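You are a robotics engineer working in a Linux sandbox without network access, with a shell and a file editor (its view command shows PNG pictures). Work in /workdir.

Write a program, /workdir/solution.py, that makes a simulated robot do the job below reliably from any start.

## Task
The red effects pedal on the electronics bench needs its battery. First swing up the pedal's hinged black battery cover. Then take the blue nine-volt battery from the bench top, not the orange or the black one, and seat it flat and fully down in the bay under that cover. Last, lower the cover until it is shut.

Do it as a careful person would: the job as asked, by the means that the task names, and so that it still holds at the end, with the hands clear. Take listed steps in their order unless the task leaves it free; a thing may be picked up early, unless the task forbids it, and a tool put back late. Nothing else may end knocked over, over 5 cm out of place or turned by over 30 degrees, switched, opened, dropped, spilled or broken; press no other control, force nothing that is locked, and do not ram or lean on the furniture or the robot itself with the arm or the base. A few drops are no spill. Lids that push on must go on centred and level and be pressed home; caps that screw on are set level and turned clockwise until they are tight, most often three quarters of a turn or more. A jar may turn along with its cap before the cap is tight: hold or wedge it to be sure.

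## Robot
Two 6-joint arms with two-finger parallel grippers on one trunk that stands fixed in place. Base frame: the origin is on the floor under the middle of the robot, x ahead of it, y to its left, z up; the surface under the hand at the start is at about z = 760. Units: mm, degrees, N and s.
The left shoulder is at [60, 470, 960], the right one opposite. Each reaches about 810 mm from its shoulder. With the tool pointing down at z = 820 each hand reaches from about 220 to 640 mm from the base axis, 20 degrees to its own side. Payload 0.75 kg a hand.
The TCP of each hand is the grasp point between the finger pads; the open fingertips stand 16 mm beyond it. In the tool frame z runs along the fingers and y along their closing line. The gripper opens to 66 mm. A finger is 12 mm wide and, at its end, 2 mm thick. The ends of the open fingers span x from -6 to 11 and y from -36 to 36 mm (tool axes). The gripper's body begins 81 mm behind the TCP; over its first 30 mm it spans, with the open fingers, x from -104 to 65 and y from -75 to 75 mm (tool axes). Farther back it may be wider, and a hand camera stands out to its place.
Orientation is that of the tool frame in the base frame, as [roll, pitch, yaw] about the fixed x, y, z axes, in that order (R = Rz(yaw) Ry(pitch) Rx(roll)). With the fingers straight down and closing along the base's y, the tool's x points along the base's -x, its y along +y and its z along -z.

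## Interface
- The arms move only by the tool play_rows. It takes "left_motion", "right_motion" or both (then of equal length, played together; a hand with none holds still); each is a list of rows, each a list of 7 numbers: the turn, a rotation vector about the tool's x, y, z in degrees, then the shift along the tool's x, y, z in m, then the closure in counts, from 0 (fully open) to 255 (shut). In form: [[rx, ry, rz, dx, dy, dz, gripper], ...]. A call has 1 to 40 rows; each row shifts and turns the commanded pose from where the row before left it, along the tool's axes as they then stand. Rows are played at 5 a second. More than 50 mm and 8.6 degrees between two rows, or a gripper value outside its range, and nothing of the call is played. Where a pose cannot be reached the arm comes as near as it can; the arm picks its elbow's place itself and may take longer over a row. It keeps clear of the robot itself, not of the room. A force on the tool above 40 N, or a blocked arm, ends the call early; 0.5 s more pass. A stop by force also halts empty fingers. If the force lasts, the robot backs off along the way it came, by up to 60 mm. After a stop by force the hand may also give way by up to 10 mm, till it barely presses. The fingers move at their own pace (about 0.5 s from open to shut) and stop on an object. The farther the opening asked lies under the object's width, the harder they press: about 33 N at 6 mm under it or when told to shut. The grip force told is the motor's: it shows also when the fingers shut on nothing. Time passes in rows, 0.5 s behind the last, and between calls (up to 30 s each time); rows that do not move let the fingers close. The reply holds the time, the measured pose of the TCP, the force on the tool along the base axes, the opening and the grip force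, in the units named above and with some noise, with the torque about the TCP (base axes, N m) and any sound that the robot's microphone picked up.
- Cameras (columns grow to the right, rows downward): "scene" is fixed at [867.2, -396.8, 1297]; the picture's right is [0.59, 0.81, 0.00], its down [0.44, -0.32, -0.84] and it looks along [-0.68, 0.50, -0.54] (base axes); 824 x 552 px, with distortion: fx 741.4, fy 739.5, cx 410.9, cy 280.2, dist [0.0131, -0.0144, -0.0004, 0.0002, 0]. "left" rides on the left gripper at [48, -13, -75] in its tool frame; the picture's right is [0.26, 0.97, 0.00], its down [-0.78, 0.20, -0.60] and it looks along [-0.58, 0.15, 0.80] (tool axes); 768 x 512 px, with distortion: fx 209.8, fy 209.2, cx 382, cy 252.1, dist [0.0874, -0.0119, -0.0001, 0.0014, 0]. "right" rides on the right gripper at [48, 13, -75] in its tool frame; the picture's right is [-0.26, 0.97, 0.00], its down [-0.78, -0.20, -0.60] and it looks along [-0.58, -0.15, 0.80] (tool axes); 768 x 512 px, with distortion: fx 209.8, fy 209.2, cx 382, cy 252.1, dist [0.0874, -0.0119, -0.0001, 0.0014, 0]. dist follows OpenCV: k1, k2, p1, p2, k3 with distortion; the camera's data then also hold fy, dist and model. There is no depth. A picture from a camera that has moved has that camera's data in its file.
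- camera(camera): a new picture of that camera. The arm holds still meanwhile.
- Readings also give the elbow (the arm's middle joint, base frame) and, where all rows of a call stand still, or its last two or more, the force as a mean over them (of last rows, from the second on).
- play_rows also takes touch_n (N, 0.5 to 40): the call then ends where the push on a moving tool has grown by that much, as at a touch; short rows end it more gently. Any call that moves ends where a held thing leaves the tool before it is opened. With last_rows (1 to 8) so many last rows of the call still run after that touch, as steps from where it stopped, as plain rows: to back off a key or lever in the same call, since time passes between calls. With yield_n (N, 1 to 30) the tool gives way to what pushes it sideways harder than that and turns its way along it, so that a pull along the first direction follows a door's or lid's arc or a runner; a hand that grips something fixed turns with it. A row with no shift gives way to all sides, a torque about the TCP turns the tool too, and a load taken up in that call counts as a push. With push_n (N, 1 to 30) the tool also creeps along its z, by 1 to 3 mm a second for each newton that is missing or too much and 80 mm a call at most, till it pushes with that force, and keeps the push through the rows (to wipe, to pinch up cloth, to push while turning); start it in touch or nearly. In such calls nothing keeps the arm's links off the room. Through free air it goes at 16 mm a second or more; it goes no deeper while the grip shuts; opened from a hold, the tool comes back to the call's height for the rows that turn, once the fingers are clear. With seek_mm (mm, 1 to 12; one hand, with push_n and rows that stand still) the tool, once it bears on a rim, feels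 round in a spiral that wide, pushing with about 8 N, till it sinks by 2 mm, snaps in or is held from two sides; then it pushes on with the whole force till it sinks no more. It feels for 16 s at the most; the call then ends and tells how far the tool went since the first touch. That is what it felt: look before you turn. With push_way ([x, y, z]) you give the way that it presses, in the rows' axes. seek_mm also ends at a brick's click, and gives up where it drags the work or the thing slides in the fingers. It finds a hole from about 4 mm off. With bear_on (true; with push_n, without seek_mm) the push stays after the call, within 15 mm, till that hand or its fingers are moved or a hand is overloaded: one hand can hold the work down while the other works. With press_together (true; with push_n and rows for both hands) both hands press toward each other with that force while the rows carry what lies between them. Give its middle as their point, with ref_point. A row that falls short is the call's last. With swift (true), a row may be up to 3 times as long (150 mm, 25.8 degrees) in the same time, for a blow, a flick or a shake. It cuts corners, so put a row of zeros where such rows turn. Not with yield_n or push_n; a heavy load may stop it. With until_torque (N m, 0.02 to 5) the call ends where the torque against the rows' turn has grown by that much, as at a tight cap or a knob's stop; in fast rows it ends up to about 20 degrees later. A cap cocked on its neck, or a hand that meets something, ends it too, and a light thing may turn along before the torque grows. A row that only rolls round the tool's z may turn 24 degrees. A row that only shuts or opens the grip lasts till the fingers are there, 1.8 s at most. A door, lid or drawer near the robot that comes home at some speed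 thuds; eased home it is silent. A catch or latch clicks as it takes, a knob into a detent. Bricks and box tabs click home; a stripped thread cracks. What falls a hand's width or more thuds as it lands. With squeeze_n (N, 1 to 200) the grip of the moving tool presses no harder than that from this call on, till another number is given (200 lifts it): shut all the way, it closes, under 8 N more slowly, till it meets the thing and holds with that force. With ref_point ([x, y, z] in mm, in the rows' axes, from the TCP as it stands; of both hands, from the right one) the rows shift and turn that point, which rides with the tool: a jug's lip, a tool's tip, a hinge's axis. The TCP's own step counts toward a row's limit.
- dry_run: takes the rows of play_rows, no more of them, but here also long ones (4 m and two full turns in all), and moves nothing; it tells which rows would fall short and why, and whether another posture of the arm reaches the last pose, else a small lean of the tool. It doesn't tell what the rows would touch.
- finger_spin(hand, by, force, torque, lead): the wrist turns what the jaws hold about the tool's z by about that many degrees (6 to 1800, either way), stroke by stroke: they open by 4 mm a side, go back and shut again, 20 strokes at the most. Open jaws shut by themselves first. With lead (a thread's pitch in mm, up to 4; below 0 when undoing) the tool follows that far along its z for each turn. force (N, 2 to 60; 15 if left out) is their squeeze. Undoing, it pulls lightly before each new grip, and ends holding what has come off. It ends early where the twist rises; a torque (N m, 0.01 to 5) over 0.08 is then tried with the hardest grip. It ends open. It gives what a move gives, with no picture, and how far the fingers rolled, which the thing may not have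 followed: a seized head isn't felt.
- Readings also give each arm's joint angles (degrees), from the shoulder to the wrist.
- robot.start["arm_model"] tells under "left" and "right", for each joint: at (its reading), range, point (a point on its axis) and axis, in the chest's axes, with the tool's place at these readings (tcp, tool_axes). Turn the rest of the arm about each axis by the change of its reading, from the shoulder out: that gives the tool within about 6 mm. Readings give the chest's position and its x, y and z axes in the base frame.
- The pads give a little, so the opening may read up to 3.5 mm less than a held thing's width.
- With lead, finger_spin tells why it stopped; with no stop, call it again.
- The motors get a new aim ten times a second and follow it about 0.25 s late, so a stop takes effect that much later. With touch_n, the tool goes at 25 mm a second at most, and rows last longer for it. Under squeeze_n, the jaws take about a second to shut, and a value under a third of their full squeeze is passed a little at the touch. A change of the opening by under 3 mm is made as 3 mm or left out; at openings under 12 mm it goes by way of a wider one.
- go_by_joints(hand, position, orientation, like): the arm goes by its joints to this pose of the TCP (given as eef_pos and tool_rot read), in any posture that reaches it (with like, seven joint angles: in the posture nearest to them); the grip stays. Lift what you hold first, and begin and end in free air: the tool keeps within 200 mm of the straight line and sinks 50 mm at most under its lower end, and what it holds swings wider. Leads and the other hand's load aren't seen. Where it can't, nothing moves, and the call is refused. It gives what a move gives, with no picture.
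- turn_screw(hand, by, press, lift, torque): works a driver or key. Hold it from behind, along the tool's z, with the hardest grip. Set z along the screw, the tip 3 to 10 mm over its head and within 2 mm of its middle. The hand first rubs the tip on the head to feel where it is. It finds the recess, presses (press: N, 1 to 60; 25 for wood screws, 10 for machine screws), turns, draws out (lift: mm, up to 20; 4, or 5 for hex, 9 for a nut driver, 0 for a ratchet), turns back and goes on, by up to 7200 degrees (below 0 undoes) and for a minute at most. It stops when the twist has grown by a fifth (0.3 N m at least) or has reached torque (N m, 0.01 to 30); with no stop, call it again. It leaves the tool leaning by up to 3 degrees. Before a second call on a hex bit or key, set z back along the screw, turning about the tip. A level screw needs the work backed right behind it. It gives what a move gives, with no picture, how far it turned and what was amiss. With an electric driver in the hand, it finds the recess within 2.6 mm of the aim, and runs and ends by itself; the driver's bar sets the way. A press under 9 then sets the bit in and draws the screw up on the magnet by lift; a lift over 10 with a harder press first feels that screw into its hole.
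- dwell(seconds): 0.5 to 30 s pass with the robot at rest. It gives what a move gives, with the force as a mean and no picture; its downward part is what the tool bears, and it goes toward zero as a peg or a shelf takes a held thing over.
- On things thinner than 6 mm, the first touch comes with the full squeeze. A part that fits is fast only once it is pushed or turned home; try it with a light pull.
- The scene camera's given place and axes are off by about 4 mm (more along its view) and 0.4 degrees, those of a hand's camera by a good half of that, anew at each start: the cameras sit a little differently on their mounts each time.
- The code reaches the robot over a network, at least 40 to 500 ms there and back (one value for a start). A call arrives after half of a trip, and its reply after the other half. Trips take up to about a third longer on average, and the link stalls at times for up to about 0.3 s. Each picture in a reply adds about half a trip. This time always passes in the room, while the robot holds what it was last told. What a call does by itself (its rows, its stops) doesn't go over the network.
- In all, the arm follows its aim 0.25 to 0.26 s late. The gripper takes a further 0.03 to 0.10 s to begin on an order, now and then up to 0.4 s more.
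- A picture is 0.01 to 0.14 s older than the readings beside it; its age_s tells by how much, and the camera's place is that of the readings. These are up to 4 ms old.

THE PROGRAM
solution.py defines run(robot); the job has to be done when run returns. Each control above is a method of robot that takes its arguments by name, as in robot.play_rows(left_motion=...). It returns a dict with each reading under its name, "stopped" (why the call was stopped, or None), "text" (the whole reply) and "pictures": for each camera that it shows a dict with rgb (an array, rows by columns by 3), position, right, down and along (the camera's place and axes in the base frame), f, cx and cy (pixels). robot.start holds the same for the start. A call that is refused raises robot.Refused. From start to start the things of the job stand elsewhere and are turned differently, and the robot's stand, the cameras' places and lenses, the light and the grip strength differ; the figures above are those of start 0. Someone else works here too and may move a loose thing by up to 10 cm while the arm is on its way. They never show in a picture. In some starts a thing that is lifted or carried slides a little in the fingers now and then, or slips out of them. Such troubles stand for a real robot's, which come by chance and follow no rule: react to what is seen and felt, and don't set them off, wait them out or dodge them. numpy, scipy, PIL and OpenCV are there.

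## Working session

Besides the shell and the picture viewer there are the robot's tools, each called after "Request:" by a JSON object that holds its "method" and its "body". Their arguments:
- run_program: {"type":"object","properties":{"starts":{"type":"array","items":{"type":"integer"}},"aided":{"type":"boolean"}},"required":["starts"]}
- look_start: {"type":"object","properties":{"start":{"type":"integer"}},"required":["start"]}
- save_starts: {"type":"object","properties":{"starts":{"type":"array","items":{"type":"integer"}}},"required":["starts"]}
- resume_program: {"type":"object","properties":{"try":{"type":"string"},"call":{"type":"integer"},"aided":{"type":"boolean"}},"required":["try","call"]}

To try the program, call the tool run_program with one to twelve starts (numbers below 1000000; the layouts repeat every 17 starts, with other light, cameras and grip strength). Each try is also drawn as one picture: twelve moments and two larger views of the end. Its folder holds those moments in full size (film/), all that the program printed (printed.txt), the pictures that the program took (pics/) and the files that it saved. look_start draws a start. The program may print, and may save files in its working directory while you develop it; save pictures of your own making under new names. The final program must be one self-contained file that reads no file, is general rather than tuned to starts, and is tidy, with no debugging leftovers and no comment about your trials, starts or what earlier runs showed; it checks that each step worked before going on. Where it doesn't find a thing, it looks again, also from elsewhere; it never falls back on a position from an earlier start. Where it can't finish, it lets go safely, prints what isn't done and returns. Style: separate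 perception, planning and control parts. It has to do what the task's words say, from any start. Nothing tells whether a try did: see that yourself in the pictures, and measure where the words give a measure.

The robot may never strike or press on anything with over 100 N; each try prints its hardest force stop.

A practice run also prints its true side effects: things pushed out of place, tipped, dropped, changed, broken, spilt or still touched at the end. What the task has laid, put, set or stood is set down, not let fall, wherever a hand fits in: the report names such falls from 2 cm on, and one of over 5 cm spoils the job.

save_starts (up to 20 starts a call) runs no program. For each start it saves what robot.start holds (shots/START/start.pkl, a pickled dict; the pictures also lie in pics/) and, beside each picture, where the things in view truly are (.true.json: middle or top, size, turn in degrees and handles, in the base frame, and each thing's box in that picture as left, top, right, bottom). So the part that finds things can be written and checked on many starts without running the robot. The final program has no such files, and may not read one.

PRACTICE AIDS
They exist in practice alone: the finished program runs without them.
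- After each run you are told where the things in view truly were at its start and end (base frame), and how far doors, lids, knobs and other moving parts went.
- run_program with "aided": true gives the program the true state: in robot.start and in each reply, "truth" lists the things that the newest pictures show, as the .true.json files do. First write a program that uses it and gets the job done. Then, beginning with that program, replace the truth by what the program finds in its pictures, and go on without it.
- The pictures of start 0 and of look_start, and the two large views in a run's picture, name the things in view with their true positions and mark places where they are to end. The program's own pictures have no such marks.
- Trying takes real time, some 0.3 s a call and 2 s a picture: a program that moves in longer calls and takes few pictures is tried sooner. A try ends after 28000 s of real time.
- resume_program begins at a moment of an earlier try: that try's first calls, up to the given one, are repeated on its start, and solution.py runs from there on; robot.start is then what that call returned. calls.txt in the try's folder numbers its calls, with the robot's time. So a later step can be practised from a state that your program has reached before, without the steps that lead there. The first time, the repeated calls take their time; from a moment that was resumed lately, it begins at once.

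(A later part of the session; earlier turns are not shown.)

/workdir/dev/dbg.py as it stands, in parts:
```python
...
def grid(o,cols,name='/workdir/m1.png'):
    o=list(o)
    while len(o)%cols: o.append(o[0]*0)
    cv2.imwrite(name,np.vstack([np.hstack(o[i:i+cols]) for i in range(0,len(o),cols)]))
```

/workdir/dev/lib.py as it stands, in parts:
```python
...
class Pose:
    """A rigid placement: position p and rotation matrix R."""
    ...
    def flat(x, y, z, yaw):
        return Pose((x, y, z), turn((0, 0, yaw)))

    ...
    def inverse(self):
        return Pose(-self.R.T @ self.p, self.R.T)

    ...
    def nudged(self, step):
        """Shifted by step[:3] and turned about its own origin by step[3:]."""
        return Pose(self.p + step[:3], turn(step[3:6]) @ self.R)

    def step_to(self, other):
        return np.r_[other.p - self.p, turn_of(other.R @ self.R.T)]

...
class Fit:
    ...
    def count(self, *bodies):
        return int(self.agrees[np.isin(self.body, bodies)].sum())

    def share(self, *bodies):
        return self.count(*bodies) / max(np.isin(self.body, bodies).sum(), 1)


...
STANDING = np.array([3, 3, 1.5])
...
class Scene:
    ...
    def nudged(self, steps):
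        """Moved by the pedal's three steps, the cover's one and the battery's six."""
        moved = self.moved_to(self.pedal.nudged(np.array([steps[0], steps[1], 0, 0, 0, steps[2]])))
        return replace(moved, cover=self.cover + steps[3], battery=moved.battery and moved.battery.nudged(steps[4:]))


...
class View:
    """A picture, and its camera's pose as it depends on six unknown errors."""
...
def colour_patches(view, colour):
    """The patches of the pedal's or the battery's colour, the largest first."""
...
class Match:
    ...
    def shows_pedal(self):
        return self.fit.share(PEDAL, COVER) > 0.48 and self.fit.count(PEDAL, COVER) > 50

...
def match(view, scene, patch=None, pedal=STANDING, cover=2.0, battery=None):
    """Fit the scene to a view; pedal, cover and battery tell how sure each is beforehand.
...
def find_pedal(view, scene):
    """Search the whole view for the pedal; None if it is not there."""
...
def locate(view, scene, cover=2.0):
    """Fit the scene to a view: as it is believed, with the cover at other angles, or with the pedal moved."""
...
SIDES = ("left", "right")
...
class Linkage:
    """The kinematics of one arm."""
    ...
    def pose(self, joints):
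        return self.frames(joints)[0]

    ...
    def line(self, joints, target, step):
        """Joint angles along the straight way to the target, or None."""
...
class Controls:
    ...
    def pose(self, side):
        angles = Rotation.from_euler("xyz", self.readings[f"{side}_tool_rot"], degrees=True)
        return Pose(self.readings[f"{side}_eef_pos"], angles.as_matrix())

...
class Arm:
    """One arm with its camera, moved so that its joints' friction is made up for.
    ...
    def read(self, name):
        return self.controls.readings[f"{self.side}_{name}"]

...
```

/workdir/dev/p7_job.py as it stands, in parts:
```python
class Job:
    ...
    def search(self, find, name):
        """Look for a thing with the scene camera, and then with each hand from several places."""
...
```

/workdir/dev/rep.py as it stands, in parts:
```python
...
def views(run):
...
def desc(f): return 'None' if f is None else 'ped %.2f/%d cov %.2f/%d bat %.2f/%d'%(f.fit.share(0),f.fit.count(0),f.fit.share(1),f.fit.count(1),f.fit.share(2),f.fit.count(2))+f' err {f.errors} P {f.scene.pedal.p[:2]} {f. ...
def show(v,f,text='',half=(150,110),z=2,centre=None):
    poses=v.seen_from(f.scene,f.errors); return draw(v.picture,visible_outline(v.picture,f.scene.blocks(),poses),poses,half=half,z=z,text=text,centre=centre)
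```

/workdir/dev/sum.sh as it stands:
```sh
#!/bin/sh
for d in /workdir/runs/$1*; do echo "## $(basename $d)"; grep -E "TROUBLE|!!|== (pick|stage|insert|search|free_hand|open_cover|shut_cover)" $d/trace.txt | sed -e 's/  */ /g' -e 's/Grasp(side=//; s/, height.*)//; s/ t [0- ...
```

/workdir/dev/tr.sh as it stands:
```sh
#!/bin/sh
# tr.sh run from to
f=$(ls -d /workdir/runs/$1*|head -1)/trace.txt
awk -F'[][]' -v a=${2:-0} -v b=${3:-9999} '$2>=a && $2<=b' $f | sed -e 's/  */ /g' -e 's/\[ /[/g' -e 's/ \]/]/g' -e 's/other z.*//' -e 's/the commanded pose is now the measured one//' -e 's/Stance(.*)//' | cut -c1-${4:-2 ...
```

```bash
cd /workdir/dev; ./sum.sh 025 | cut -c1-900; ./tr.sh 025_start104 33 60
```

```text
## 025_start101
[0] open_cover [17] !!  stopped in row 4 (left hand): the arm was blocked  [37] pick 'left', q0, t15 [49] stage (([375.7, -16.7, 768.5]), -88) [58] pick 'right', q1, t25 [73] insert -0.0 [90] shut_cover [101] !!  click'] 
  pry pulses 4; press -17.
## 025_start102
[0] open_cover [8] TROUBLE the pedal has moved [8] free_hand [14] open_cover [18] TROUBLE the pedal has moved [18] free_hand [24] open_cover [55] pick 'left', q1, t25 [62] TROUBLE the battery has moved [62] free_hand [68] pick 'right', q2, t25 [84] stage (([417.5, -12.3, 768.5]), -91) [93] pick 'right', q1, t25 [104] insert -0.0 [120] shut_cover [130] !!  click'] 
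  pry pulses 3; press -11.
## 025_start103
[0] open_cover [16] !!  stopped in row 5 (right hand): the arm was blocked  [17] !!  stopped in row 5 (right hand): the arm was blocked  [37] pick 'right', q1, t25 [50] insert -0.0 [69] shut_cover [81] !!  click'] 
  pry pulses 5; press -32.
## 025_start104
[0] open_cover [16] !!  stopped in row 4 (left hand): the arm was blocked  [35] pick 'left', q1, t35 [43] TROUBLE the battery has moved [43] free_hand [44] TROUBLE the left arm cannot reach far enough [44] free_hand [45] TROUBLE the left arm cannot reach far enough [45] free_hand [46] TROUBLE the left arm cannot reach far enough [46] free_hand [47] TROUBLE the left arm cannot reach far enough [47] free_hand [48] TROUBLE the left arm cannot reach far enough [48] free_hand [49] TROUBLE the left arm cannot reach far enough [49] free_hand [50] TROUBLE the left arm cannot reach far enough [50] free_hand [51] TROUBLE the left arm cannot reach far enough [51] free_hand [52] TROUBLE the left arm cannot reach far enough [52] free_hand [53] TROUBLE the left arm cannot reach far enough [53] free_hand [54] TROUBLE the left arm cannot reach far enough [54] free_hand [55] TROUBLE the left arm cannot r
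  pry pulses 4; press 
## 025_start105
[0] open_cover [16] !!  stopped in row 5 (left hand): the arm was blocked  [36] pick 'left', q3, t25 [48] stage (([377. , 40.7, 768.5]), -60) [58] pick 'right', q1, t35 [74] insert -0.0 [98] shut_cover [107] !!  click'] 
  pry pulses 4; press -11.
## 025_start106
[0] open_cover [38] pick 'right', q3, t25 [51] stage (([391. , -48.4, 768.5]), -121) [60] pick 'right', q1, t25 [70] insert -0.0 [83] !!  stopped in row 1 (right hand): the force on the tool passed its limit at 40 N  [88] shut_cover [98] !!  click'] 
  pry pulses 4; press -17.
## 025_start107
[0] open_cover [16] !!  stopped in row 5 (right hand): the arm was blocked  [36] pick 'left', q1, t40 [49] insert 0.0 [68] shut_cover [80] !!  click'] 
  pry pulses 4; press -24.
## 025_start108
[0] open_cover [35] pick 'right', q0, t25 [47] TROUBLE the battery has moved [47] free_hand [53] pick 'left', q0, t15 [63] stage (([387.4, -11.7, 768.5]), -88) [73] pick 'right', q1, t25 [84] insert -0.0 [102] shut_cover [111] !!  click'] 
  pry pulses 3; press -11.
## 025_start109
[0] open_cover [17] !!  stopped in row 5 (right hand): the arm was blocked  [18] !!  stopped in row 7 (right hand): the arm was blocked  [36] pick 'right', q3, t15 [50] stage (([386.7, -84.9, 768.5]), -122) [60] pick 'right', q1, t25 [70] insert -0.0 [88] shut_cover [99] !!  click'] 
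  pry pulses 3; press -17.
## 025_start110
[0] open_cover [16] !!  stopped in row 5 (left hand): the arm was blocked  [17] !!  stopped in row 6 (left hand): the arm was blocked  [36] pick 'right', q1, t35 [51] TROUBLE the battery has moved [51] free_hand [57] pick 'left', q1, t35 [68] stage (([378.9, -33.7, 768.5]), -82) [77] pick 'right', q1, t25 [91] insert -0.0 [113] shut_cover [125] !!  click'] 
  pry pulses 4; press -32.
## 025_start111
[0] open_cover [35] pick 'left', q2, t5 [46] stage (([430.1, 48.4, 768.5]), -90) [56] pick 'right', q1, t55 [70] insert -0.0 [88] shut_cover [97] !!  click'] 
  pry pulses 3; press -11.
## 025_start112
[0] open_cover [17] !!  stopped in row 5 (left hand): the arm was blocked  [36] pick 'left', q1, t5 [46] TROUBLE the battery has moved [46] free_hand [53] pick 'left', q1, t25 [66] stage (([389.1, -3.3, 768.5]), -89) [76] pick 'right', q1, t25 [93] insert -0.0 [114] shut_cover [125] !!  click'] 
  pry pulses 4; press -24.
[33] go l 39 at [432.5 -57.7 129.2] miss [-1.5 -1.9 -4.2 0.1 -0.2 -0.5] 
[35] LOOK l ped 0.95/249 cov 0.89/99 bat 0.14/1 err [0.1 0.2 0.2 0.7 0.1 -0.1] P [566.5 -54.6] 2.7 cover 95.8 B [-131.2 203.8 8.5] -3 0 || P [570.0, -52.0] 3.0 0 cover 96.2 B [-128.8 198. 8.] -2 0
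[35] == move_battery t 86.1
[35] == pick Grasp(side='left', quarter=1, tilt=35, height=3.5) t 86.1
[36] go l 19 at [426.5 139. 91.6] miss [-0.7 1.6 -2.7 0.8 -0.1 -0.2] 
[38] LOOK l ped 0.00/0 cov 0.00/0 bat 0.97/62 err [0. -0.1 -0.1 -0. 0.1 -0.] P [566.5 -54.6] 2.7 cover 95.8 B [-127.1 198.3 8.5] -1 0 || P [570.0, -52.0] 3.0 0 cover 96.2 B [-128.8 198. 8.] -2 0
[39] grip l 59 59.1
[40] go l 3 at [428.6 135.4 50.1] miss [1.6 -0.1 -0.2 0.4 -0.6 -0.2] 
[41] settle l 1 [0. -0.8 -1. 0.1 -0.1 -0.]
[43] LOOK l ped 0.00/0 cov 0.00/0 bat 1.00/46 err [-0. 0.1 0.1 0.2 -0.1 -0.1] P [566.5 -54.6] 2.7 cover 95.8 B [-101.2 271.1 8.5] 4 0 || P [570.0, -52.0] 3.0 0 cover 96.2 B [-101. 269.7 8.] 3 0
[43] TROUBLE the battery has moved
[43] == free_hand t 103.7
[44] TROUBLE the left arm cannot reach far enough
[44] == free_hand t 106.4
[45] TROUBLE the left arm cannot reach far enough
[45] == free_hand t 107.5
[46] TROUBLE the left arm cannot reach far enough
[46] == free_hand t 108.7
[47] TROUBLE the left arm cannot reach far enough
[47] == free_hand t 109.9
[48] TROUBLE the left arm cannot reach far enough
[48] == free_hand t 111.1
[49] TROUBLE the left arm cannot reach far enough
[49] == free_hand t 112.3
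[50] TROUBLE the left arm cannot reach far enough
[50] == free_hand t 113.5
[51] TROUBLE the left arm cannot reach far enough
[51] == free_hand t 114.6
[52] TROUBLE the left arm cannot reach far enough
[52] == free_hand t 115.8
[53] TROUBLE the left arm cannot reach far enough
[53] == free_hand t 117.0
[54] TROUBLE the left arm cannot reach far enough
[54] == free_hand t 118.2
[55] TROUBLE the left arm cannot reach far enough
[56] go l 37 at [298.6 271.7 240.5] miss [1.4 -1.7 -0.5 0.5 -0.1 -0.5] 
```

```bash
cd /workdir/dev; ./tr.sh 025_start102 0 30 210; echo; ./tr.sh 025_start106 70 88 210
```

```text
[0] == open_cover t 0.0
[1] go r 7 at [299.9 -270.5 244.3] miss [0.1 0.5 -4.3 -0.4 0.5 -0.1] 
[2] go l 12 at [420.1 -42.3 124.1] miss [0.3 -0.1 0.9 -0.1 0. 0.1] 
[4] LOOK l ped 0.95/163 cov 1.00/92 bat 0.89/57 err [1.6 -1. 0.9 -0.6 1.9 1.1] P [558.4 -44.5] 1.5 cover 0.1 B [-43. 88.6 8.5] -116 0 || P [570.0, -50.0] 0.0 0 cover -0.0 B [-44. 87. 8.] -115 0
[6] go l 55 at [490. 9.2 81.] miss [0.8 1. -3. 0.2 -0.2 -0.] 
[8] LOOK l ped 0.56/80 cov 0.91/51 bat 0.48/10 err [0.1 0.3 0.1 -0.4 -0.3 -0.4] P [545. -67.4] -1.8 cover 3.1 B [-35.3 109.1 8.5] -113 0 || P [570.0, -50.0] 0.0 0 cover -0.0 B [-44. 87. 8.] -115 0
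[8] TROUBLE the pedal has moved
[8] == free_hand t 24.0
[10] go l 5 at [474.3 46.2 98.1] miss [0.9 0.9 0.9 0. -0.2 -0.] touch
[12] go l 55 at [410.6 -62.6 125.3] miss [-0.5 -0.6 -0.3 -0.3 -0.1 0.] 
[14] LOOK l ped 0.97/119 cov 1.00/92 bat 0.91/58 err [-0. -0.1 -0.2 0.1 -0.2 0.2] P [557.9 -48.] 1.1 cover -0.1 B [-43.1 88.5 8.5] -116 0 || P [570.0, -50.0] 0.0 0 cover -0.0 B [-44. 87. 8.] -115 0
[14] == open_cover t 45.1
[16] go l 54 at [491.3 8.5 75.9] miss [-0.7 -1.3 2.2 -0.4 -0.3 -0.2] 
[18] LOOK l ped 0.70/98 cov 0.77/46 bat 0.52/15 err [-0. 0.1 -0.2 -0.8 -0.6 -1.1] P [548.9 -66.] -2.2 cover 1.0 B [-39.9 104.2 8.5] -113 0 || P [570.0, -50.0] 0.0 0 cover -0.0 B [-44. 87. 8.] -115 0
[18] TROUBLE the pedal has moved
[18] == free_hand t 59.4
[20] go l 5 at [478.5 44.1 99.1] miss [0.2 1.6 -0.1 -0. -0.2 0.] touch
[22] go l 54 at [414.7 -61.7 124.5] miss [-0.7 0.8 0.5 -0.1 -0.2 0.1] 
[24] LOOK l ped 0.97/133 cov 1.00/85 bat 0.92/59 err [0. -0. -0. 0. 0.1 -0.] P [553.1 -62.2] -1.0 cover -0.3 B [-43.8 87.8 8.5] -116 0 || P [570.0, -50.0] 0.0 0 cover -0.0 B [-44. 87. 8.] -115 0
[24] == open_cover t 80.3
[26] go l 53 at [486.6 -4.1 75.5] miss [1.3 -0.5 2.6 -0.5 -0.4 -0.1] 
[28] LOOK l ped 0.66/96 cov 0.97/61 bat 1.00/26 err [-0.3 -0.1 -0.1 -0. -0.5 -0.3] P [552.4 -64.8] -1.6 cover 1.0 B [-43.5 85.9 8.5] -115 0 || P [570.0, -50.0] 0.0 0 cover -0.0 B [-44. 87. 8.] -115 0
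[29] go l 7 at [491.5 -26.8 57.3] miss [2.8 0.5 -1.2 0. 0.1 0.] 
[30] settle l 1 [0.1 0.5 -1.3 -0.1 0.3 -1.]

[70] grip r 0 43.9
[70] == insert -0.0 t 157.3
[71] go r 16 at [455.1 -99.1 63.9] miss [-0.1 -0.3 0.5 -0.5 -0.4 0.2] 
[73] LOOK r ped 0.83/110 cov 0.91/96 bat 0.96/54 err [-0. 0.1 0. -0.1 0.1 -0.1] P [573.3 -102.] -0.8 cover 95.8 B [-118.7 0.3 46.] -91 1 grip [7.6 -0.3 15.5] || P [570.0, -99.0] -1.0 0 cover 94.7 B [-120. -0.1 
[74] go r 10 at [528.3 -100.3 62.4] miss [1.9 -0.8 0.4 -0.3 -0.2 0.2] 
[75] settle r 1 [0.9 -0.6 0.3 -0.3 0. -0.1]
[77] LOOK r ped 0.85/153 cov 0.81/51 bat 0.97/61 err [-0. -0. -0. 0. 0.1 -0.] P [573.1 -102.1] -0.6 cover 95.3 B [-43.7 0.6 45.2] -90 1 grip [7.6 -0.2 15.5] || P [570.0, -99.0] -1.0 0 cover 94.7 B [-45. 0.2 46.
[78] go r 2 at [530. -103. 58.1] miss [-0.1 1.6 -0.4 0.2 0.1 0.1] 
[79] settle r 1 [0.6 -0.4 0.5 -0.3 -0.1 -0.2]
[80] go r 4 at [530.6 -101.1 43.4] miss [-0.7 -0.3 -1.6 0. 0.4 -0.2] touch
[81] push r [-0. -0. -3.] at [530.6 -101.4 43.4] F [-10.8, -11.0, 2.5] lead [0. -0.2 0.7 0.5 -0.6 -0.2] q2 47.9 open 43.9
[81] == let_go 18.0 4 t 175.9
[83] !! play_rows stopped in row 1 (right hand): the force on the tool passed its limit at 40 N (the readings are from after the stop);  []
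[83] grip r 48 48.0
[84] go r 5 at [531. -98.7 79.7] miss [0.5 -2.6 -4.3 -1. 0. -0.2] touch
[85] grip r 66 66.0
[86] go r 8 at [438.4 -99.7 133.2] miss [-0.2 -1.1 -8.2 -0.9 0.3 -0.2] 
[88] LOOK r ped 0.94/204 cov 0.95/106 bat 1.00/42 err [0.1 -0. 0. 0.1 -0. -0.1] P [574.5 -102.4] -0.8 cover 95.3 B [-42.6 1.5 26.3] -89 1 || P [570.0, -99.0] -1.0 0 cover 94.7 B [-42. 1.3 26.] -89 0
[88] == shut_cover t 184.6
```

```bash
cd /workdir/dev; ./tr.sh 025_start103 11 30 210; echo;  ./tr.sh 025_start103 74 89 210; echo; ./tr.sh 025_start110 11 34 210
```

```text
[11] LOOK r ped 0.50/66 cov 0.76/47 bat 0.86/55 err [0. -0.1 0. -0. -0.2 0.4] P [577.4 -98.2] -0.5 cover 0.5 B [-112.7 -13.3 8.4] -72 0 || P [570.0, -100.0] 0.0 0 cover -0.0 B [-112. -13. 8.] -72 0
[12] go r 4 at [523.2 -122.3 48.1] miss [-0.3 0.6 -0.1 -0. 0.2 0.2] 
[12] settle r 0 [-0.3 0.6 -0.1 -0. 0.2 0.2]
[12] == pry  t 33.9
[13] go r 5 at [523. -123.3 48.3] miss [0.2 -0.1 0.1 0.6 1.5 -1.1] touch
[14] push r [-0. -0. -14.] at [522.6 -123.5 48.2] F [7.9, 3.6, 17.5] lead [-0.1 2.8 0.8 -1.6 -0.6 2.1] q2 43.1 open 66.0
[15] push r [-0. -0. -21.4] at [522.7 -123.4 48.3] F [0.3, -0.2, 11.4] lead [-0.1 1.7 0.7 -0.7 -0.3 2.6] q2 43.1 open 66.0
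[16] !! play_rows stopped in row 5 (right hand): the arm was blocked (hand on something outside);  []
[16] push r [-0. -0. -26.] at [522.7 -123.7 48.5] F [3.7, 1.2, -0.4] lead [0. 0. 0. 0.1 0. -0.1] q2 43.1 open 66.0
[17] !! play_rows stopped in row 5 (right hand): the arm was blocked (hand on something outside);  []
[17] push r [-0. -0. -26.] at [522.8 -124.8 49.8] F [-2.1, -2.0, 0.7] lead [0. -0. -0. -0. -0. 0.] q2 43.0 open 66.0
[18] push r [-0. -0. -26.] at [523.9 -125.2 51.6] F [3.1, -1.2, 14.3] lead [0. 2.4 0.8 -1.4 -0.5 2.2] q2 42.9 open 66.0
[19] push r [-0. -0. -26.] at [524.4 -125.2 53.8] F [4.8, 1.9, 12.8] lead [-0. 2.4 0.8 -1.2 -0.7 2.] q2 42.8 open 66.0
[22] LOOK r ped 0.47/69 cov 0.84/61 bat 0.86/55 err [0. -0.1 0. -0.3 -0.1 -0.1] P [578.1 -97.4] -1.5 cover 8.6 B [-113.2 -16.1 8.3] -71 0 || P [571.0, -99.0] -2.0 0 cover 7.6 B [-112.4 -17.9 8.] -70 0
[22] == swing_up  30 t 48.8
[23] go r 15 at [530.9 -124.5 81.2] miss [0.4 0.2 -0.2 0.3 0.2 -0.2] touch
[25] LOOK r ped 0.60/130 cov 0.86/62 bat 0.84/26 err [-0. 0.1 -0. 0. -0. -0.1] P [577.8 -97.] -1.6 cover 30.7 B [-112.5 -19. 8.3] -70 0 || P [571.0, -99.0] -2.0 0 cover 30.8 B [-112.4 -17.9 8.] -70 0
[25] == swing_up  78 t 55.5
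[26] go r 20 at [573.1 -128. 111.6] miss [0.7 -0.4 -0.3 0.3 0.2 -0.2] touch
[28] LOOK r ped 0.65/111 cov 0.70/43 bat 0.00/0 err [-0. 0. -0. -0. -0. -0.2] P [578.2 -96.7] -1.4 cover 76.2 B [-113. -18.8 8.3] -70 0 || P [571.0, -99.0] -2.0 0 cover 77.5 B [-112.4 -17.9 8.] -70 0
[28] == swing_up  94.0 t 64.5
[29] go r 9 at [592.9 -128.8 114.6] miss [0.7 0.3 -0.3 0.3 0.3 0.2] touch

[74] go r 10 at [595. -128.3 111.] miss [-3.5 -0.4 -1.2 0. 0.5 0.2] 
[75] go r 28 at [502.5 -107.5 77.1] miss [-0.9 -0.6 -2.6 -0.4 0.6 0.1] touch
[76] go r 8 at [504.1 -106.3 66.5] miss [-4. -1.2 -4.8 -0.8 1. 0.4] touch
[77] push r [-0. -0. -6.] at [504. -106.1 66.1] F [-5.1, -2.2, 2.1] lead [-0.1 0. -0.2 -0.1 0.3 0.1] q2 39.1 open 0.0
[78] push r [-0. -0. -11.] at [504.3 -105.9 65.7] F [-2.0, -1.6, 4.7] lead [-0.1 0.3 -0.1 -0.2 0.3 0.1] q2 39.2 open 0.0
[79] push r [-0. -0. -17.] at [505.7 -104.9 65.6] F [-5.1, -2.5, 5.2] lead [-0.2 0.5 0.2 -0.7 0.5 0.4] q2 39.3 open 0.0
[80] push r [-0. -0. -24.] at [507.9 -105.4 65.5] F [-8.0, -3.7, 7.3] lead [0. 0.8 0.4 -0.4 0.2 -0.1] q2 39.5 open 0.0
[81] !! play_rows None ['heard: click']
[81] push r [-0. -0. -32.] at [509.2 -107. 63.] F [-2.5, -3.3, 8.7] lead [0. 1. 0.5 -0.2 0.2 -0.4] q2 39.8 open 0.0
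[83] go r 3 at [511.4 -106.6 104.9] miss [-0.8 0.1 -0.8 -0.2 0.4 0.2] 
[85] go r 43 at [441.4 -92. 124.4] miss [-1. 0.7 0.6 0.2 0.7 0.6] 
[86] grip r 66 66.0
[88] LOOK r ped 0.98/154 cov 1.00/92 bat 0.00/0 err [0.1 -0.1 -0.1 0. -0.2 0.] P [577.7 -96.3] -1.8 cover 0.1 B [-44.3 0.9 27.1] -89 1 || P [571.0, -98.0] -2.0 0 cover -0.0 B [-44.1 1.5 26.] -89 0
[89] go r 14 at [297. -267.9 244.] miss [3. -2.1 -4. -1.4 0.5 -0.2] 

[11] LOOK l ped 0.62/80 cov 0.99/69 bat 0.00/0 err [-0. 0. -0. -0. 0. -0.1] P [566.6 -51.9] 0.4 cover -0.2 B [-140.6 158.6 8.5] -47 0 || P [570.0, -50.0] 0.0 0 cover -0.0 B [-142. 160. 8.] -47 0
[12] go l 4 at [512.6 -27.9 47.7] miss [-0.4 -0.4 0.3 -0. 0.1 0.1] 
[12] settle l 0 [-0.4 -0.4 0.3 -0. 0.1 0.1]
[12] == pry  t 36.7
[13] go l 5 at [514. -26. 49.7] miss [-1.6 -0.6 -1.2 -0.3 1.1 0.2] touch
[14] push l [-0. -0. -14.] at [513.3 -26. 48.3] F [3.3, -2.2, 16.9] lead [0.1 2.8 1.4 -0.3 -0.6 1.1] q2 53.3 open 66.0
[15] push l [-0. -0. -21.4] at [513.3 -26. 48.5] F [-3.7, 3.9, 12.0] lead [0.1 1.6 1. 0.2 -0.4 2.3] q2 53.3 open 66.0
[16] !! play_rows stopped in row 5 (left hand): the arm was blocked (hand on something outside);  []
[16] push l [-0. -0. -26.] at [513.7 -25.3 49.6] F [-2.4, 2.4, 0.8] lead [0. -0. 0. 0.1 -0. -0.] q2 53.1 open 66.0
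[17] !! play_rows stopped in row 6 (left hand): the arm was blocked (hand on something outside);  []
[17] push l [-0. -0. -26.] at [514.5 -24.6 51.6] F [-5.1, 5.2, 1.2] lead [0. -0. 0. 0.1 -0. -0.] q2 52.9 open 66.0
[18] push l [-0. -0. -26.] at [515.3 -24.5 53.5] F [-5.7, 6.0, 15.0] lead [0.1 2.4 1.1 -0.4 -0.2 1.5] q2 52.7 open 66.0
[21] LOOK l ped 0.67/107 cov 0.64/28 bat 0.00/0 err [-0. -0. 0.1 -0.1 0.2 -0.] P [567.5 -54.6] 2.5 cover 5.0 B [-135.4 166.4 8.5] -49 0 || P [572.0, -54.0] 3.0 0 cover 4.9 B [-135.2 171.3 8.] -50 0
[21] == swing_up  30 t 52.3
[22] go l 16 at [519.3 -29.5 79.] miss [1. 1.1 1.9 -0.6 0.3 0.5] touch
[24] LOOK l ped 0.66/144 cov 0.98/63 bat 0.00/0 err [-0.1 -0. 0.1 -0.1 0.1 -0.2] P [567.9 -57.1] 4.6 cover 26.1 B [-129.4 173.8 8.5] -51 0 || P [572.0, -57.0] 5.0 0 cover 26.6 B [-128.9 178.9 8.] -52 0
[24] == swing_up  78 t 60.5
[25] go l 23 at [560.6 -29.5 115.] miss [1.8 3.4 -3.6 -0.1 0.8 0.2] touch
[27] LOOK l ped 0.73/108 cov 0.78/50 bat 0.00/0 err [-0. -0.1 -0.1 -0. 0.2 -0.2] P [568.8 -59.5] 6.5 cover 76.5 B [-124. 180.6 8.5] -53 0 || P [572.0, -60.0] 8.0 0 cover 77.8 B [-118.9 188.4 8.] -55 0
[27] == swing_up  94.0 t 69.9
[28] go l 11 at [578.8 -29.8 117.7] miss [2.5 3.4 -3.4 -0.2 0.8 0.3] touch
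[30] LOOK l ped 0.71/60 cov 0.82/58 bat 0.00/0 err [-0. 0.1 -0. 0.2 -0.1 0.1] P [568. -59.3] 6.9 cover 93.5 B [-122. 181.2 8.5] -53 0 || P [572.0, -60.0] 8.0 0 cover 93.8 B [-118.9 188.4 8.] -55 0
[31] go l 2 at [575.2 -30.9 113.5] miss [0.5 4.2 1.1 0. 0.8 0.2] touch
[32] go l 6 at [553.7 4.3 139.2] miss [1.7 3.6 -1. 0.1 0.7 0.4] touch
[34] go l 46 at [426.4 -36.7 126.4] miss [2.8 0.9 -1.4 -0.2 1. 0.7] 
```

```bash
cd /workdir/dev; cat > tc.py <<'P'
# measure true camera pose for each logged view with a visible pedal -> meas.pkl
exec(open('rep.py').read())
import sys
def one(D):
    run=os.path.basename(D); V=views(run); L=pickle.load(open(D+'/log.pkl','rb')); out=[]
    ev=[e for e in L['log'] if e['kind']=='view']
    for i,e in enumerate(ev[:-1]):
        nx=ev[i+1]
        if e['n'] not in V or not e['truth']: continue
        TP=[t for t in e['truth'] if t['name']=='overdrive pedal']
        if not TP: continue
        v,S,_=V[e['n']]()
        f=locate(v,S,5.0)
        if not f.shows_pedal(): continue
        K=Linkage(L['start'],e['side']); K0=copy.copy(K); K.zero=e['zero']
        before=S.pedal.inverse()@K.pose(e['q'])
        # free 6-dof refit
        cam=v.camera_at(f.errors)
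        v2=View(v.picture,cam.nudged,np.array([8,8,8,3,3,3.]))
        g=match(v2,f.scene,pedal=STANDING*0.001,cover=3.0)
        rel=g.scene.pedal.inverse()@cam.nudged(g.errors)@Pose(*e['mount']).inverse()
        T=Pose.flat(*TP[0]['centre'][:2],760,TP[0]['yaw']+90)
        out.append(dict(run=run,n=e['n'],side=e['side'],q=e['q'],before=(before.p,before.R),rel=(rel.p,rel.R),T=(T.p,T.R),P=(S.pedal.p,S.pedal.R),share=g.fit.share(0,1),count=g.fit.count(0,1),held=S.held))
    return run,L['start'],out
if __name__=='__main__':
    from multiprocessing import Pool
    ds=sorted(d for a in sys.argv[1:] for d in glob.glob(f'/workdir/runs/{a}*'))
    with Pool(2) as P: R=P.map(one,ds)
    pickle.dump(R,open('meas.pkl','wb'))
    for run,st,o in R: print(run[4:],' '.join('%d%s:%.0f'%(m['n'],m['side'][0],np.linalg.norm(m['before'][0]-m['rel'][0])) for m in o))
P
time OMP_NUM_THREADS=1 python3 tc.py 025 024
```

```text
start16 4l:22 8l:2 11l:3 20l:2 23l:1 26l:2 29l:2 34l:2 37l:4 42l:1 48l:1 58r:5 61r:1 66r:2 71r:3 74r:1 85r:2 89r:4
start2 4l:9 8l:11 13l:1 22l:6 25l:0 28l:1 31l:1 37l:3 40l:4 45l:6 49r:5 73r:5 97r:4 121r:4 125l:4 129l:8 135l:7 144l:14 172r:4 194r:4 209l:2 219r:2 224r:1 234r:1 237r:4 244r:1 250r:1 254r:1 274r:2 278r:6
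start3 4l:2 8l:6 11l:2 20l:3 23l:1 26l:1 29l:1 35l:1 39l:3 53l:1 62l:3 65l:2 69l:1 74l:2 84r:9 87r:1 93r:1 99r:1 102r:3 112r:3 115r:7
start9 4r:9 8r:12 11r:2 20r:1 23r:0 26r:1 29r:2 34r:2 37r:1 42r:1 61l:4 64l:3 68l:1 74l:1 79l:2 90l:2 94r:6
start101 4l:31 8l:6 12l:2 22l:1 25l:3 28l:1 31l:1 37l:1 41l:3 47l:2 52l:2 62r:7 65r:2 70r:1 76r:2 80r:2 90r:4 94r:9
start102 4l:19 8l:20 14l:19 18l:16 24l:14 28l:7 32l:2 41l:2 44l:1 47l:3 50l:2 55l:2 58l:1 62l:1 68l:6 72r:19 87r:6 96r:3 100r:1 107r:1 110r:2 120r:3 124r:7
start103 4r:19 8r:4 11r:1 22r:2 25r:1 28r:3 31r:1 37r:4 40r:0 45r:0 53r:2 57r:1 69r:3 72r:4
start104 4l:8 8l:13 11l:3 21l:1 24l:1 27l:1 30l:1 35l:5
start105 4l:9 8l:7 11l:3 21l:1 24l:1 27l:1 30l:1 36l:3 62r:15 65r:1 71r:3 77r:4 81r:6 98r:8 101r:14
start106 4r:7 8r:5 12r:1 23r:1 26r:1 29r:0 32r:1 38r:1 64r:2 68r:1 73r:1 77r:0 88r:2 91r:3
start107 4r:3 8r:3 11r:3 21r:4 24r:0 27r:1 30r:0 36r:3 40l:1 43l:1 47l:3 52l:3 57l:1 68l:2 72r:3
start108 4l:10 8l:11 11l:1 20l:2 23l:1 26l:1 29l:1 35l:1 39r:5 42r:5 47r:5 53r:3 67l:2 77r:3 82r:1 87r:2 92r:1 102r:2 105r:4
start109 4r:21 8r:16 11r:3 21r:0 24r:1 27r:2 30r:2 36r:8 39r:4 64r:2 68r:2 73r:2 77r:3 88r:3 92r:8
start110 4l:6 8l:4 11l:1 21l:6 24l:5 27l:3 30l:1 36l:3 40r:3 43r:5 51r:1 57r:3 71l:4 81r:0 86r:1 94r:2 101r:1 113r:3 116r:4
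start111 4l:12 8l:13 12l:2 21l:2 24l:1 27l:2 30l:1 35l:2 38l:2 43l:1 60r:13 63r:3 67r:2 73r:3 76r:5 88r:2 91r:10
start112 4l:2 8l:3 11l:0 22l:1 25l:1 28l:1 31l:2 36l:4 40l:3 46l:1 53l:3 57l:2 62l:1 70l:2 80r:8 83r:2 90r:1 96r:3 99r:2 114r:2 117r:3
real	3m34.531s
user	6m52.962s
sys	0m0.845s
```

```bash
cd /workdir/dev; cat > td.py <<'P'
exec(open('rep.py').read())
R=pickle.load(open('meas.pkl','rb'))
np.set_printoptions(precision=2)
def run_filter(first,later,full,ped0=(5,5,1),pedn=(1,1,.5),mean=np.zeros(6),byway=0,verbose=False):
    errs=[]
    for run,st,ms in R:
        K={s:Linkage(st,s) for s in SIDES}; x=np.r_[mean,mean,0,0,0.]; P0=Pose(*ms[0]['P'])
        C=np.diag(np.r_[first,first,ped0]**2); seen={}; line=[]; lastT=Pose(*ms[0]['T'])
        for m in ms:
            o=0 if m['side']=='left' else 6
            def h(x): return P0.nudged(np.array([x[12],x[13],0,0,0,x[14]])).inverse()@K[m['side']].pose(m['q']+x[o:o+6])
            if o in seen:
                d=np.abs(m['q']-seen[o]); f=1 if not byway else np.clip(np.linalg.norm(d)/byway,0.3,1)
                C[o:o+6,o:o+6]+=np.diag((later*f)**2)
                if not full: 
                    C[o:o+6,:]=0; C[:,o:o+6]=0; C[o:o+6,o:o+6]=np.diag(later**2)
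            if seen:
                C[12:,12:]+=np.diag(np.array(pedn)**2)
                if not full: C[12:,:]=0; C[:,12:]=0; C[12:,12:]=np.diag(np.array([3,3,1.5])**2)
            T=Pose(*m['T']); dT=lastT.step_to(T); x[12:]+=dT[[0,1,5]]; lastT=T
            z=Pose(*m['rel']); inn=h(x).step_to(z)
            big=o in seen and np.linalg.norm(m['q']-seen[o])>40
            errs.append((o not in seen,big,np.linalg.norm(inn[:3]),np.linalg.norm(inn[3:]),abs(inn[2]))); line.append('%d%s:%.0f'%(m['n'],m['side'][0],errs[-1][2])); seen[o]=m['q']
            H=np.column_stack([h(x).step_to(h(x+0.01*w))/0.01 for w in np.eye(15)])
            N=np.diag(np.array([.8,.8,.8,.4,.4,.4])**2)
            G=C@H.T@np.linalg.inv(H@C@H.T+N); x=x+G@inn; C=(np.eye(15)-G@H)@C
        if verbose: print(run[4:],' '.join(line[:9]),x[:6],x[6:12],(P0.nudged(np.array([x[12],x[13],0,0,0,x[14]])).step_to(lastT))[[0,1,5]])
    E=np.array(errs,float); f=E[:,0]>0; b=E[:,1]>0; s=~f&~b
    return ' | '.join('%s rms %.1f max %.0f rot %.2f z %.1f'%(n,np.sqrt((E[k,2]**2).mean()),E[k,2].max(),np.sqrt((E[k,3]**2).mean()),np.sqrt((E[k,4]**2).mean())) for n,k in (('first',f),('big',b),('small',s)))
if __name__=='__main__':
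    F,Lr=Arm.FIRST_DOUBT,Arm.LATER_DOUBT
    print('diag',run_filter(F,Lr,False))
    for k in (1,.5,.25,.1):
        for pn in ((3,3,1.5),(1,1,.5),(.3,.3,.2)): print('full',k,pn,run_filter(F,Lr*k,True,pedn=pn))
    print(run_filter(F,Lr*.5,True,verbose=True))
P
time OMP_NUM_THREADS=1 python3 td.py
```

```text
diag first rms 12.0 max 31 rot 4.39 z 3.5 | big rms 5.0 max 16 rot 1.06 z 2.1 | small rms 1.9 max 9 rot 0.66 z 0.8
full 1 (3, 3, 1.5) first rms 11.9 max 31 rot 4.39 z 3.5 | big rms 4.8 max 14 rot 0.97 z 2.3 | small rms 1.7 max 9 rot 0.59 z 0.8
full 1 (1, 1, 0.5) first rms 11.8 max 31 rot 4.38 z 3.5 | big rms 4.7 max 12 rot 0.98 z 2.3 | small rms 1.7 max 9 rot 0.58 z 0.8
full 1 (0.3, 0.3, 0.2) first rms 11.7 max 31 rot 4.38 z 3.5 | big rms 4.8 max 12 rot 1.02 z 2.3 | small rms 1.8 max 9 rot 0.58 z 0.8
full 0.5 (3, 3, 1.5) first rms 11.9 max 31 rot 4.38 z 3.5 | big rms 4.5 max 14 rot 0.90 z 2.0 | small rms 1.7 max 9 rot 0.59 z 0.8
full 0.5 (1, 1, 0.5) first rms 11.8 max 31 rot 4.37 z 3.5 | big rms 4.3 max 12 rot 0.91 z 1.9 | small rms 1.7 max 9 rot 0.58 z 0.8
full 0.5 (0.3, 0.3, 0.2) first rms 11.7 max 31 rot 4.37 z 3.5 | big rms 4.3 max 12 rot 0.94 z 1.9 | small rms 1.8 max 9 rot 0.59 z 0.8
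full 0.25 (3, 3, 1.5) first rms 11.8 max 31 rot 4.37 z 3.5 | big rms 4.3 max 14 rot 0.89 z 1.8 | small rms 1.7 max 9 rot 0.60 z 0.8
full 0.25 (1, 1, 0.5) first rms 11.8 max 31 rot 4.37 z 3.5 | big rms 4.1 max 12 rot 0.89 z 1.7 | small rms 1.7 max 9 rot 0.60 z 0.8
full 0.25 (0.3, 0.3, 0.2) first rms 11.7 max 31 rot 4.36 z 3.5 | big rms 3.9 max 12 rot 0.91 z 1.7 | small rms 1.8 max 9 rot 0.60 z 0.8
full 0.1 (3, 3, 1.5) first rms 11.8 max 31 rot 4.37 z 3.5 | big rms 4.2 max 13 rot 0.91 z 1.7 | small rms 1.7 max 9 rot 0.62 z 0.8
full 0.1 (1, 1, 0.5) first rms 11.8 max 31 rot 4.36 z 3.5 | big rms 3.9 max 12 rot 0.90 z 1.6 | small rms 1.7 max 9 rot 0.62 z 0.8
full 0.1 (0.3, 0.3, 0.2) first rms 11.7 max 31 rot 4.36 z 3.5 | big rms 3.8 max 12 rot 0.92 z 1.6 | small rms 1.8 max 10 rot 0.62 z 0.8
start16 4l:22 8l:5 11l:3 20l:2 23l:1 26l:1 29l:0 34l:4 37l:4 [ 2.26  0.52 -1.07 -4.32 -0.54 -6.67] [-0.5  -0.19  0.1  -0.51  1.25  0.15] [-0.96  5.11  0.37]
start2 4l:9 8l:10 13l:1 22l:1 25l:0 28l:1 31l:1 37l:3 40l:2 [ 0.2  -1.31  2.01  2.25 -1.48 -4.25] [ 0.93 -0.36  0.61 -3.73  1.81 -1.41] [6.92 5.11 0.24]
start3 4l:2 8l:5 11l:2 20l:1 23l:1 26l:0 29l:1 35l:4 39l:2 [-1.3   0.05 -0.54  2.99  0.14 -2.96] [ 0.31 -0.21  0.13 -0.29 -1.68  0.97] [-4.48 -2.28 -0.05]
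start9 4r:9 8r:8 11r:2 20r:2 23r:0 26r:1 29r:1 34r:4 37r:1 [-0.8  -0.21  0.22  1.07  0.08  1.61] [ 0.4   0.06  0.16 -0.35 -1.35 -1.05] [-2.64 -3.71 -0.06]
start101 4l:31 8l:8 12l:1 22l:2 25l:2 28l:1 31l:1 37l:3 41l:3 [ 2.52  0.53 -0.77 -4.8  -0.78 -6.29] [-0.3  -0.33  0.4  -0.47  1.21  0.09] [1.97 4.31 0.02]
start102 4l:19 8l:11 14l:2 18l:2 24l:1 28l:2 32l:1 41l:1 44l:1 [ 0.49 -0.39 -0.33  1.05  0.06 -2.53] [-0.2  -0.67  1.04 -1.14  1.73  2.32] [ 5.89  5.95 -0.02]
start103 4r:19 8r:4 11r:1 22r:1 25r:1 28r:3 31r:2 37r:5 40r:0 [0. 0. 0. 0. 0. 0.] [ 0.7   0.2  -0.53 -1.97 -1.38  0.46] [-5.82 -0.52  0.13]
start104 4l:8 8l:10 11l:1 21l:3 24l:1 27l:1 30l:1 35l:3 [-0.5  -0.32  0.07  1.98 -0.58 -3.99] [0. 0. 0. 0. 0. 0.] [0.5  3.17 0.86]
start105 4l:9 8l:5 11l:0 21l:2 24l:1 27l:1 30l:2 36l:3 62r:11 [-0.98  0.34 -1.02  2.29  0.68 -2.84] [ 0.16 -0.28  0.23 -0.25 -1.72  1.21] [-4.81 -0.51 -0.29]
start106 4r:7 8r:6 12r:1 23r:3 26r:1 29r:0 32r:1 38r:2 64r:2 [0. 0. 0. 0. 0. 0.] [ 0.18 -0.06  0.04 -1.36 -1.02 -3.88] [-4.02  3.16 -0.45]
start107 4r:3 8r:2 11r:3 21r:3 24r:1 27r:1 30r:1 36r:3 40l:3 [-0.5   0.03 -0.65  1.73  0.78 -0.76] [ 0.2   0.63 -1.11 -0.79  1.17 -0.39] [ 0.34 -0.2   0.14]
start108 4l:10 8l:11 11l:1 20l:1 23l:1 26l:1 29l:2 35l:3 39r:6 [-0.08 -0.18  0.13  0.92 -1.89 -3.3 ] [-0.43 -0.34  0.33 -0.14 -1.05  4.15] [-5.78  3.93  0.45]
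start109 4r:21 8r:12 11r:1 21r:1 24r:1 27r:1 30r:1 36r:3 39r:2 [0. 0. 0. 0. 0. 0.] [-2.53 -0.54  0.19  7.01 -1.09 -0.26] [-6.2  -2.36  0.49]
start110 4l:6 8l:4 11l:1 21l:0 24l:1 27l:2 30l:1 36l:1 40r:2 [ 0.6   0.69 -0.68 -2.56  0.85 -3.49] [-0.33 -0.26  0.12  0.75  0.46 -0.74] [ 1.53 -0.02  0.26]
start111 4l:12 8l:8 12l:0 21l:2 24l:1 27l:1 30l:1 35l:3 38l:1 [-0.67  0.15 -0.49  1.02  0.47  1.25] [ 0.55  0.07 -0.1  -1.03 -1.46 -0.71] [-3.2  -3.11 -0.74]
start112 4l:2 8l:4 11l:0 22l:1 25l:1 28l:1 31l:2 36l:3 40l:2 [-0.27  0.07 -0.29  1.1  -0.64  3.86] [-0.75 -0.35  0.35  1.1   0.3  -0.1 ] [-1.44  1.56 -0.22]
first rms 11.8 max 31 rot 4.37 z 3.5 | big rms 4.3 max 12 rot 0.91 z 1.9 | small rms 1.7 max 9 rot 0.58 z 0.8
real	0m19.321s
user	0m19.205s
sys	0m0.060s
```

```bash
cd /workdir/dev; cat > t.py <<'P'
exec(open('rep.py').read())
V=views('025_start102'); ims=[]
for n in (4,8,14):
    v,S,e=V[n](); print(n,S.pedal.p,S.pedal.yaw)
    a=match(v,S); print(' plain',desc(a))
    b=match(v,S,colour_patches(v,'red')[0]); print(' patch',desc(b))
    c=find_pedal(v,S); print(' find',desc(c))
    f=locate(v,S); ims.append(show(v,f,str(n),half=(190,130)))
    if n==8: ims.append(show(v,b,'patch',half=(190,130)))
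grid(ims,2)
P
OMP_NUM_THREADS=1 python3 t.py; cat dbg.py | head -40
```

```text
4 [555.4 -42.5 760. ] -0.062017441461152845
 plain ped 0.61/94 cov 0.66/60 bat 0.89/57 err [ 0.8 -1.   0.4  0.4  1.8 -0.6] P [555.6 -43.8] 1.5 cover -0.3 sur 2.0
 patch ped 0.95/163 cov 1.00/92 bat 0.89/57 err [ 1.6 -1.   0.9 -0.6  1.9  1.1] P [558.4 -44.5] 1.5 cover 0.1 sur 2.8
 find ped 0.96/164 cov 1.00/91 bat 0.41/26 err [ 0.1 -0.2 -0.2 -0.2 -0.1 -1.2] P [572.9 -49.9] 0.2 cover -0.3 sur 0.5
8 [558.4 -44.5 760. ] 1.5454447646998688
 plain ped 0.10/12 cov 0.21/15 bat 0.47/7 err [ 0.1 -0.   0.   0.   0.3  0.1] P [560.2 -43.4] 1.0 cover -1.2 sur 1.1
 patch ped 0.59/83 cov 0.69/31 bat 0.59/20 err [-0.7 -0.2  0.3 -0.3 -1.8 -0.6] P [557.8 -55.2] 0.0 cover 1.6 sur 5.8
 find None
14 [545.  -67.4 760. ] -1.7641087134230877
 plain ped 0.19/33 cov 0.10/8 bat 0.91/58 err [ 0.  -0.1  0.  -0.   0.3 -0.1] P [546.7 -68.1] -2.1 cover 2.2 sur 0.9
 patch ped 0.97/118 cov 1.00/92 bat 0.50/32 err [ 0.7 -0.1 -0.3  0.7 -1.1 -0.5] P [550.3 -61. ] -0.4 cover 0.2 sur 4.7
 find ped 0.97/119 cov 1.00/92 bat 0.91/58 err [-0.  -0.1 -0.2  0.1 -0.1  0.2] P [557.9 -47. ] 1.3 cover 0.1 sur 0.8
import json,pickle,glob,os,sys
np.set_printoptions(suppress=True,linewidth=200,precision=2)
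def loadraw(path):
    d=json.load(open(path+'.json')); d={k:(np.array(v) if isinstance(v,list) else v) for k,v in d.items()}
    d['rgb']=cv2.imread(path+'.png')[:,:,::-1].copy(); return d
def loadpic(path):
    p=Picture(loadraw(path)); p.name=path; return p
def draw(pic,outline,poses,half=(110,85),z=2.5,gamma=.65,text='',centre=None):
    px,n=outline.in_picture(pic,poses)
    c=(px.min(0)+px.max(0))/2 if centre is None else np.array(centre)
    x0,y0=c[0]-half[0],c[1]-half[1]
    M=np.array([[z,0,-x0*z],[0,z,-y0*z]],float)
    im=cv2.warpAffine((255*(np.clip(pic.rgb[:,:,::-1],0,255)/255.)**gamma).astype(np.uint8),M,(int(2*half[0]*z),int(2*half[1]*z)),flags=cv2.INTER_CUBIC)
    if len(px):
        e,n,s=find_edges(pic,outline,poses,2); ok=(np.abs(((e-px)*n).sum(1))/(n*n).sum(1)<1.2)&(s>3.7)
        for p,o in zip(px@M[:,:2].T+M[:,2],ok): cv2.circle(im,tuple((p*16).astype(int)),20,(0,255,0) if o else (255,255,0),-1,cv2.LINE_AA,4)
    cv2.putText(im,text,(3,14),0,.45,(255,255,255),1); return im
def grid(o,cols,name='/workdir/m1.png'):
    o=list(o)
    while len(o)%cols: o.append(o[0]*0)
    cv2.imwrite(name,np.vstack([np.hstack(o[i:i+cols]) for i in range(0,len(o),cols)]))
```

```bash
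cd /workdir/dev; cat > t.py <<'P'
exec(open('td.py').read().split('if __name__')[0])
F,Lr=Arm.FIRST_DOUBT,Arm.LATER_DOUBT
print(np.array([Pose(*ms[0]['P']).step_to(Pose(*ms[0]['T']))[[0,1,5]] for _,_,ms in R]).T.round(1))
for p0 in ((3,3,1.5),(5,5,1),(8,8,1),(12,12,1)):
    print('diag',p0,run_filter(F,Lr,False,ped0=p0))
    print('full',p0,run_filter(F,Lr*.3,True,ped0=p0,pedn=(2,2,1)))
for F2 in ([1,.5,.7,2.5,1.2,3.2],[.8,.4,.6,2,1.2,3]):
    print('diag',F2,run_filter(np.array(F2),Lr,False,ped0=(8,8,1)))
    print('full',F2,run_filter(np.array(F2),Lr*.3,True,ped0=(8,8,1),pedn=(2,2,1)))
P
OMP_NUM_THREADS=1 python3 t.py
```

```text
[[ 0.8  7.3 -1.7  1.  11.1 14.6 -7.3  5.7  9.4 -6.1 -1.5 -2.4 -4.8  2.   7.7 -3.8]
 [ 1.9  3.5  6.7  5.3  5.6 -7.5 -3.9 -3.2  4.8  1.5 -2.   4.   8.   3.3 -5.5 -1.3]
 [ 0.1 -0.   0.3 -0.1 -0.3  0.1  0.3  0.1  0.3 -0.1 -0.2  0.2 -0.1 -0.4  0.2 -0.1]]
diag (3, 3, 1.5) first rms 12.1 max 31 rot 4.40 z 3.5 | big rms 5.7 max 17 rot 1.23 z 2.1 | small rms 1.9 max 9 rot 0.69 z 0.8
full (3, 3, 1.5) first rms 11.9 max 31 rot 4.39 z 3.5 | big rms 4.8 max 17 rot 1.05 z 1.9 | small rms 1.7 max 9 rot 0.61 z 0.8
diag (5, 5, 1) first rms 12.0 max 31 rot 4.39 z 3.5 | big rms 5.0 max 16 rot 1.06 z 2.1 | small rms 1.9 max 9 rot 0.66 z 0.8
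full (5, 5, 1) first rms 11.8 max 31 rot 4.37 z 3.5 | big rms 4.2 max 13 rot 0.88 z 1.8 | small rms 1.7 max 9 rot 0.59 z 0.8
diag (8, 8, 1) first rms 12.0 max 31 rot 4.37 z 3.5 | big rms 4.8 max 16 rot 1.05 z 2.2 | small rms 1.9 max 9 rot 0.65 z 0.8
full (8, 8, 1) first rms 11.9 max 31 rot 4.36 z 3.5 | big rms 4.0 max 13 rot 0.84 z 1.8 | small rms 1.7 max 9 rot 0.59 z 0.8
diag (12, 12, 1) first rms 12.2 max 31 rot 4.36 z 3.5 | big rms 4.8 max 16 rot 1.11 z 2.3 | small rms 1.9 max 9 rot 0.65 z 0.8
full (12, 12, 1) first rms 12.2 max 31 rot 4.34 z 3.5 | big rms 3.9 max 13 rot 0.83 z 1.8 | small rms 1.7 max 9 rot 0.59 z 0.8
diag [1, 0.5, 0.7, 2.5, 1.2, 3.2] first rms 12.0 max 31 rot 4.37 z 3.5 | big rms 4.9 max 17 rot 1.11 z 2.2 | small rms 1.9 max 9 rot 0.64 z 0.8
full [1, 0.5, 0.7, 2.5, 1.2, 3.2] first rms 11.9 max 31 rot 4.36 z 3.5 | big rms 4.1 max 14 rot 0.86 z 1.8 | small rms 1.6 max 9 rot 0.60 z 0.8
diag [0.8, 0.4, 0.6, 2, 1.2, 3] first rms 12.1 max 31 rot 4.36 z 3.5 | big rms 4.9 max 17 rot 1.13 z 2.2 | small rms 1.9 max 9 rot 0.64 z 0.8
full [0.8, 0.4, 0.6, 2, 1.2, 3] first rms 12.0 max 31 rot 4.35 z 3.5 | big rms 4.1 max 14 rot 0.87 z 1.8 | small rms 1.6 max 9 rot 0.60 z 0.8
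```

```bash
cd /workdir/dev; cat > st.py <<'P'
import re,sys,glob,numpy as np
num=r'(-?[\d.]+)'
rows=[]
for a in sys.argv[1:]:
  for d in sorted(glob.glob(f'/workdir/runs/{a}*')):
    step=''
    for l in open(d+'/trace.txt'):
        if '==' in l: step=l.split()[2]
        if 'LOOK' not in l: continue
        l=re.sub(r'\[ +','[',re.sub(r' +',' ',l)).replace(' ]',']')
        m=re.search(rf'bat {num}/(\d+).* B \[{num} {num} {num}\] {num} {num}.*\|\|.* B \[{num} {num} {num}\] {num} {num}',l)
        if not m: continue
        v=list(map(float,m.groups())); dp=np.array(v[2:5])-v[7:10]; dy=(v[5]-v[10]+180)%360-180
        shown=v[0]>.62 and v[1]>15
        if shown and (np.linalg.norm(dp)>7 or abs(dy)>7 or abs(v[6]-v[11])>4): print(d[14:],l.split()[0],step,v[:2],dp.round(1),dy,v[6],v[11])
        if shown: rows.append(v[:2])
rows=np.array(rows); print(len(rows),np.percentile(rows,[2,10,50],axis=0).T)
P
python3 st.py 024 025
```

```text
024_start2 [37] swing_up [0.71, 24.0] [6.3 7.4 0.5] -89.0 0.0 0.0
024_start2 [135] stage [0.83, 53.0] [-8.4  7.5  0.6] 2.0 0.0 0.0
025_start102 [75] pick [0.91, 58.0] [-8.6  7.7  0.5] 1.0 0.0 0.0
025_start102 [80] pick [0.91, 58.0] [-5.9  6.4  0.5] 1.0 0.0 0.0
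025_start109 [8] open_cover [0.97, 30.0] [-4.5  6.1  0.6] 0.0 0.0 0.0
025_start109 [54] stage [0.77, 49.0] [-6.1  4.8  0.9] 0.0 37.0 1.0
025_start110 [116] shut_cover [0.9, 46.0] [-0.5 -0.6  0.3] 0.0 5.0 0.0
214 [[ 0.7    0.846  0.99 ]
 [18.    32.3   60.   ]]
```

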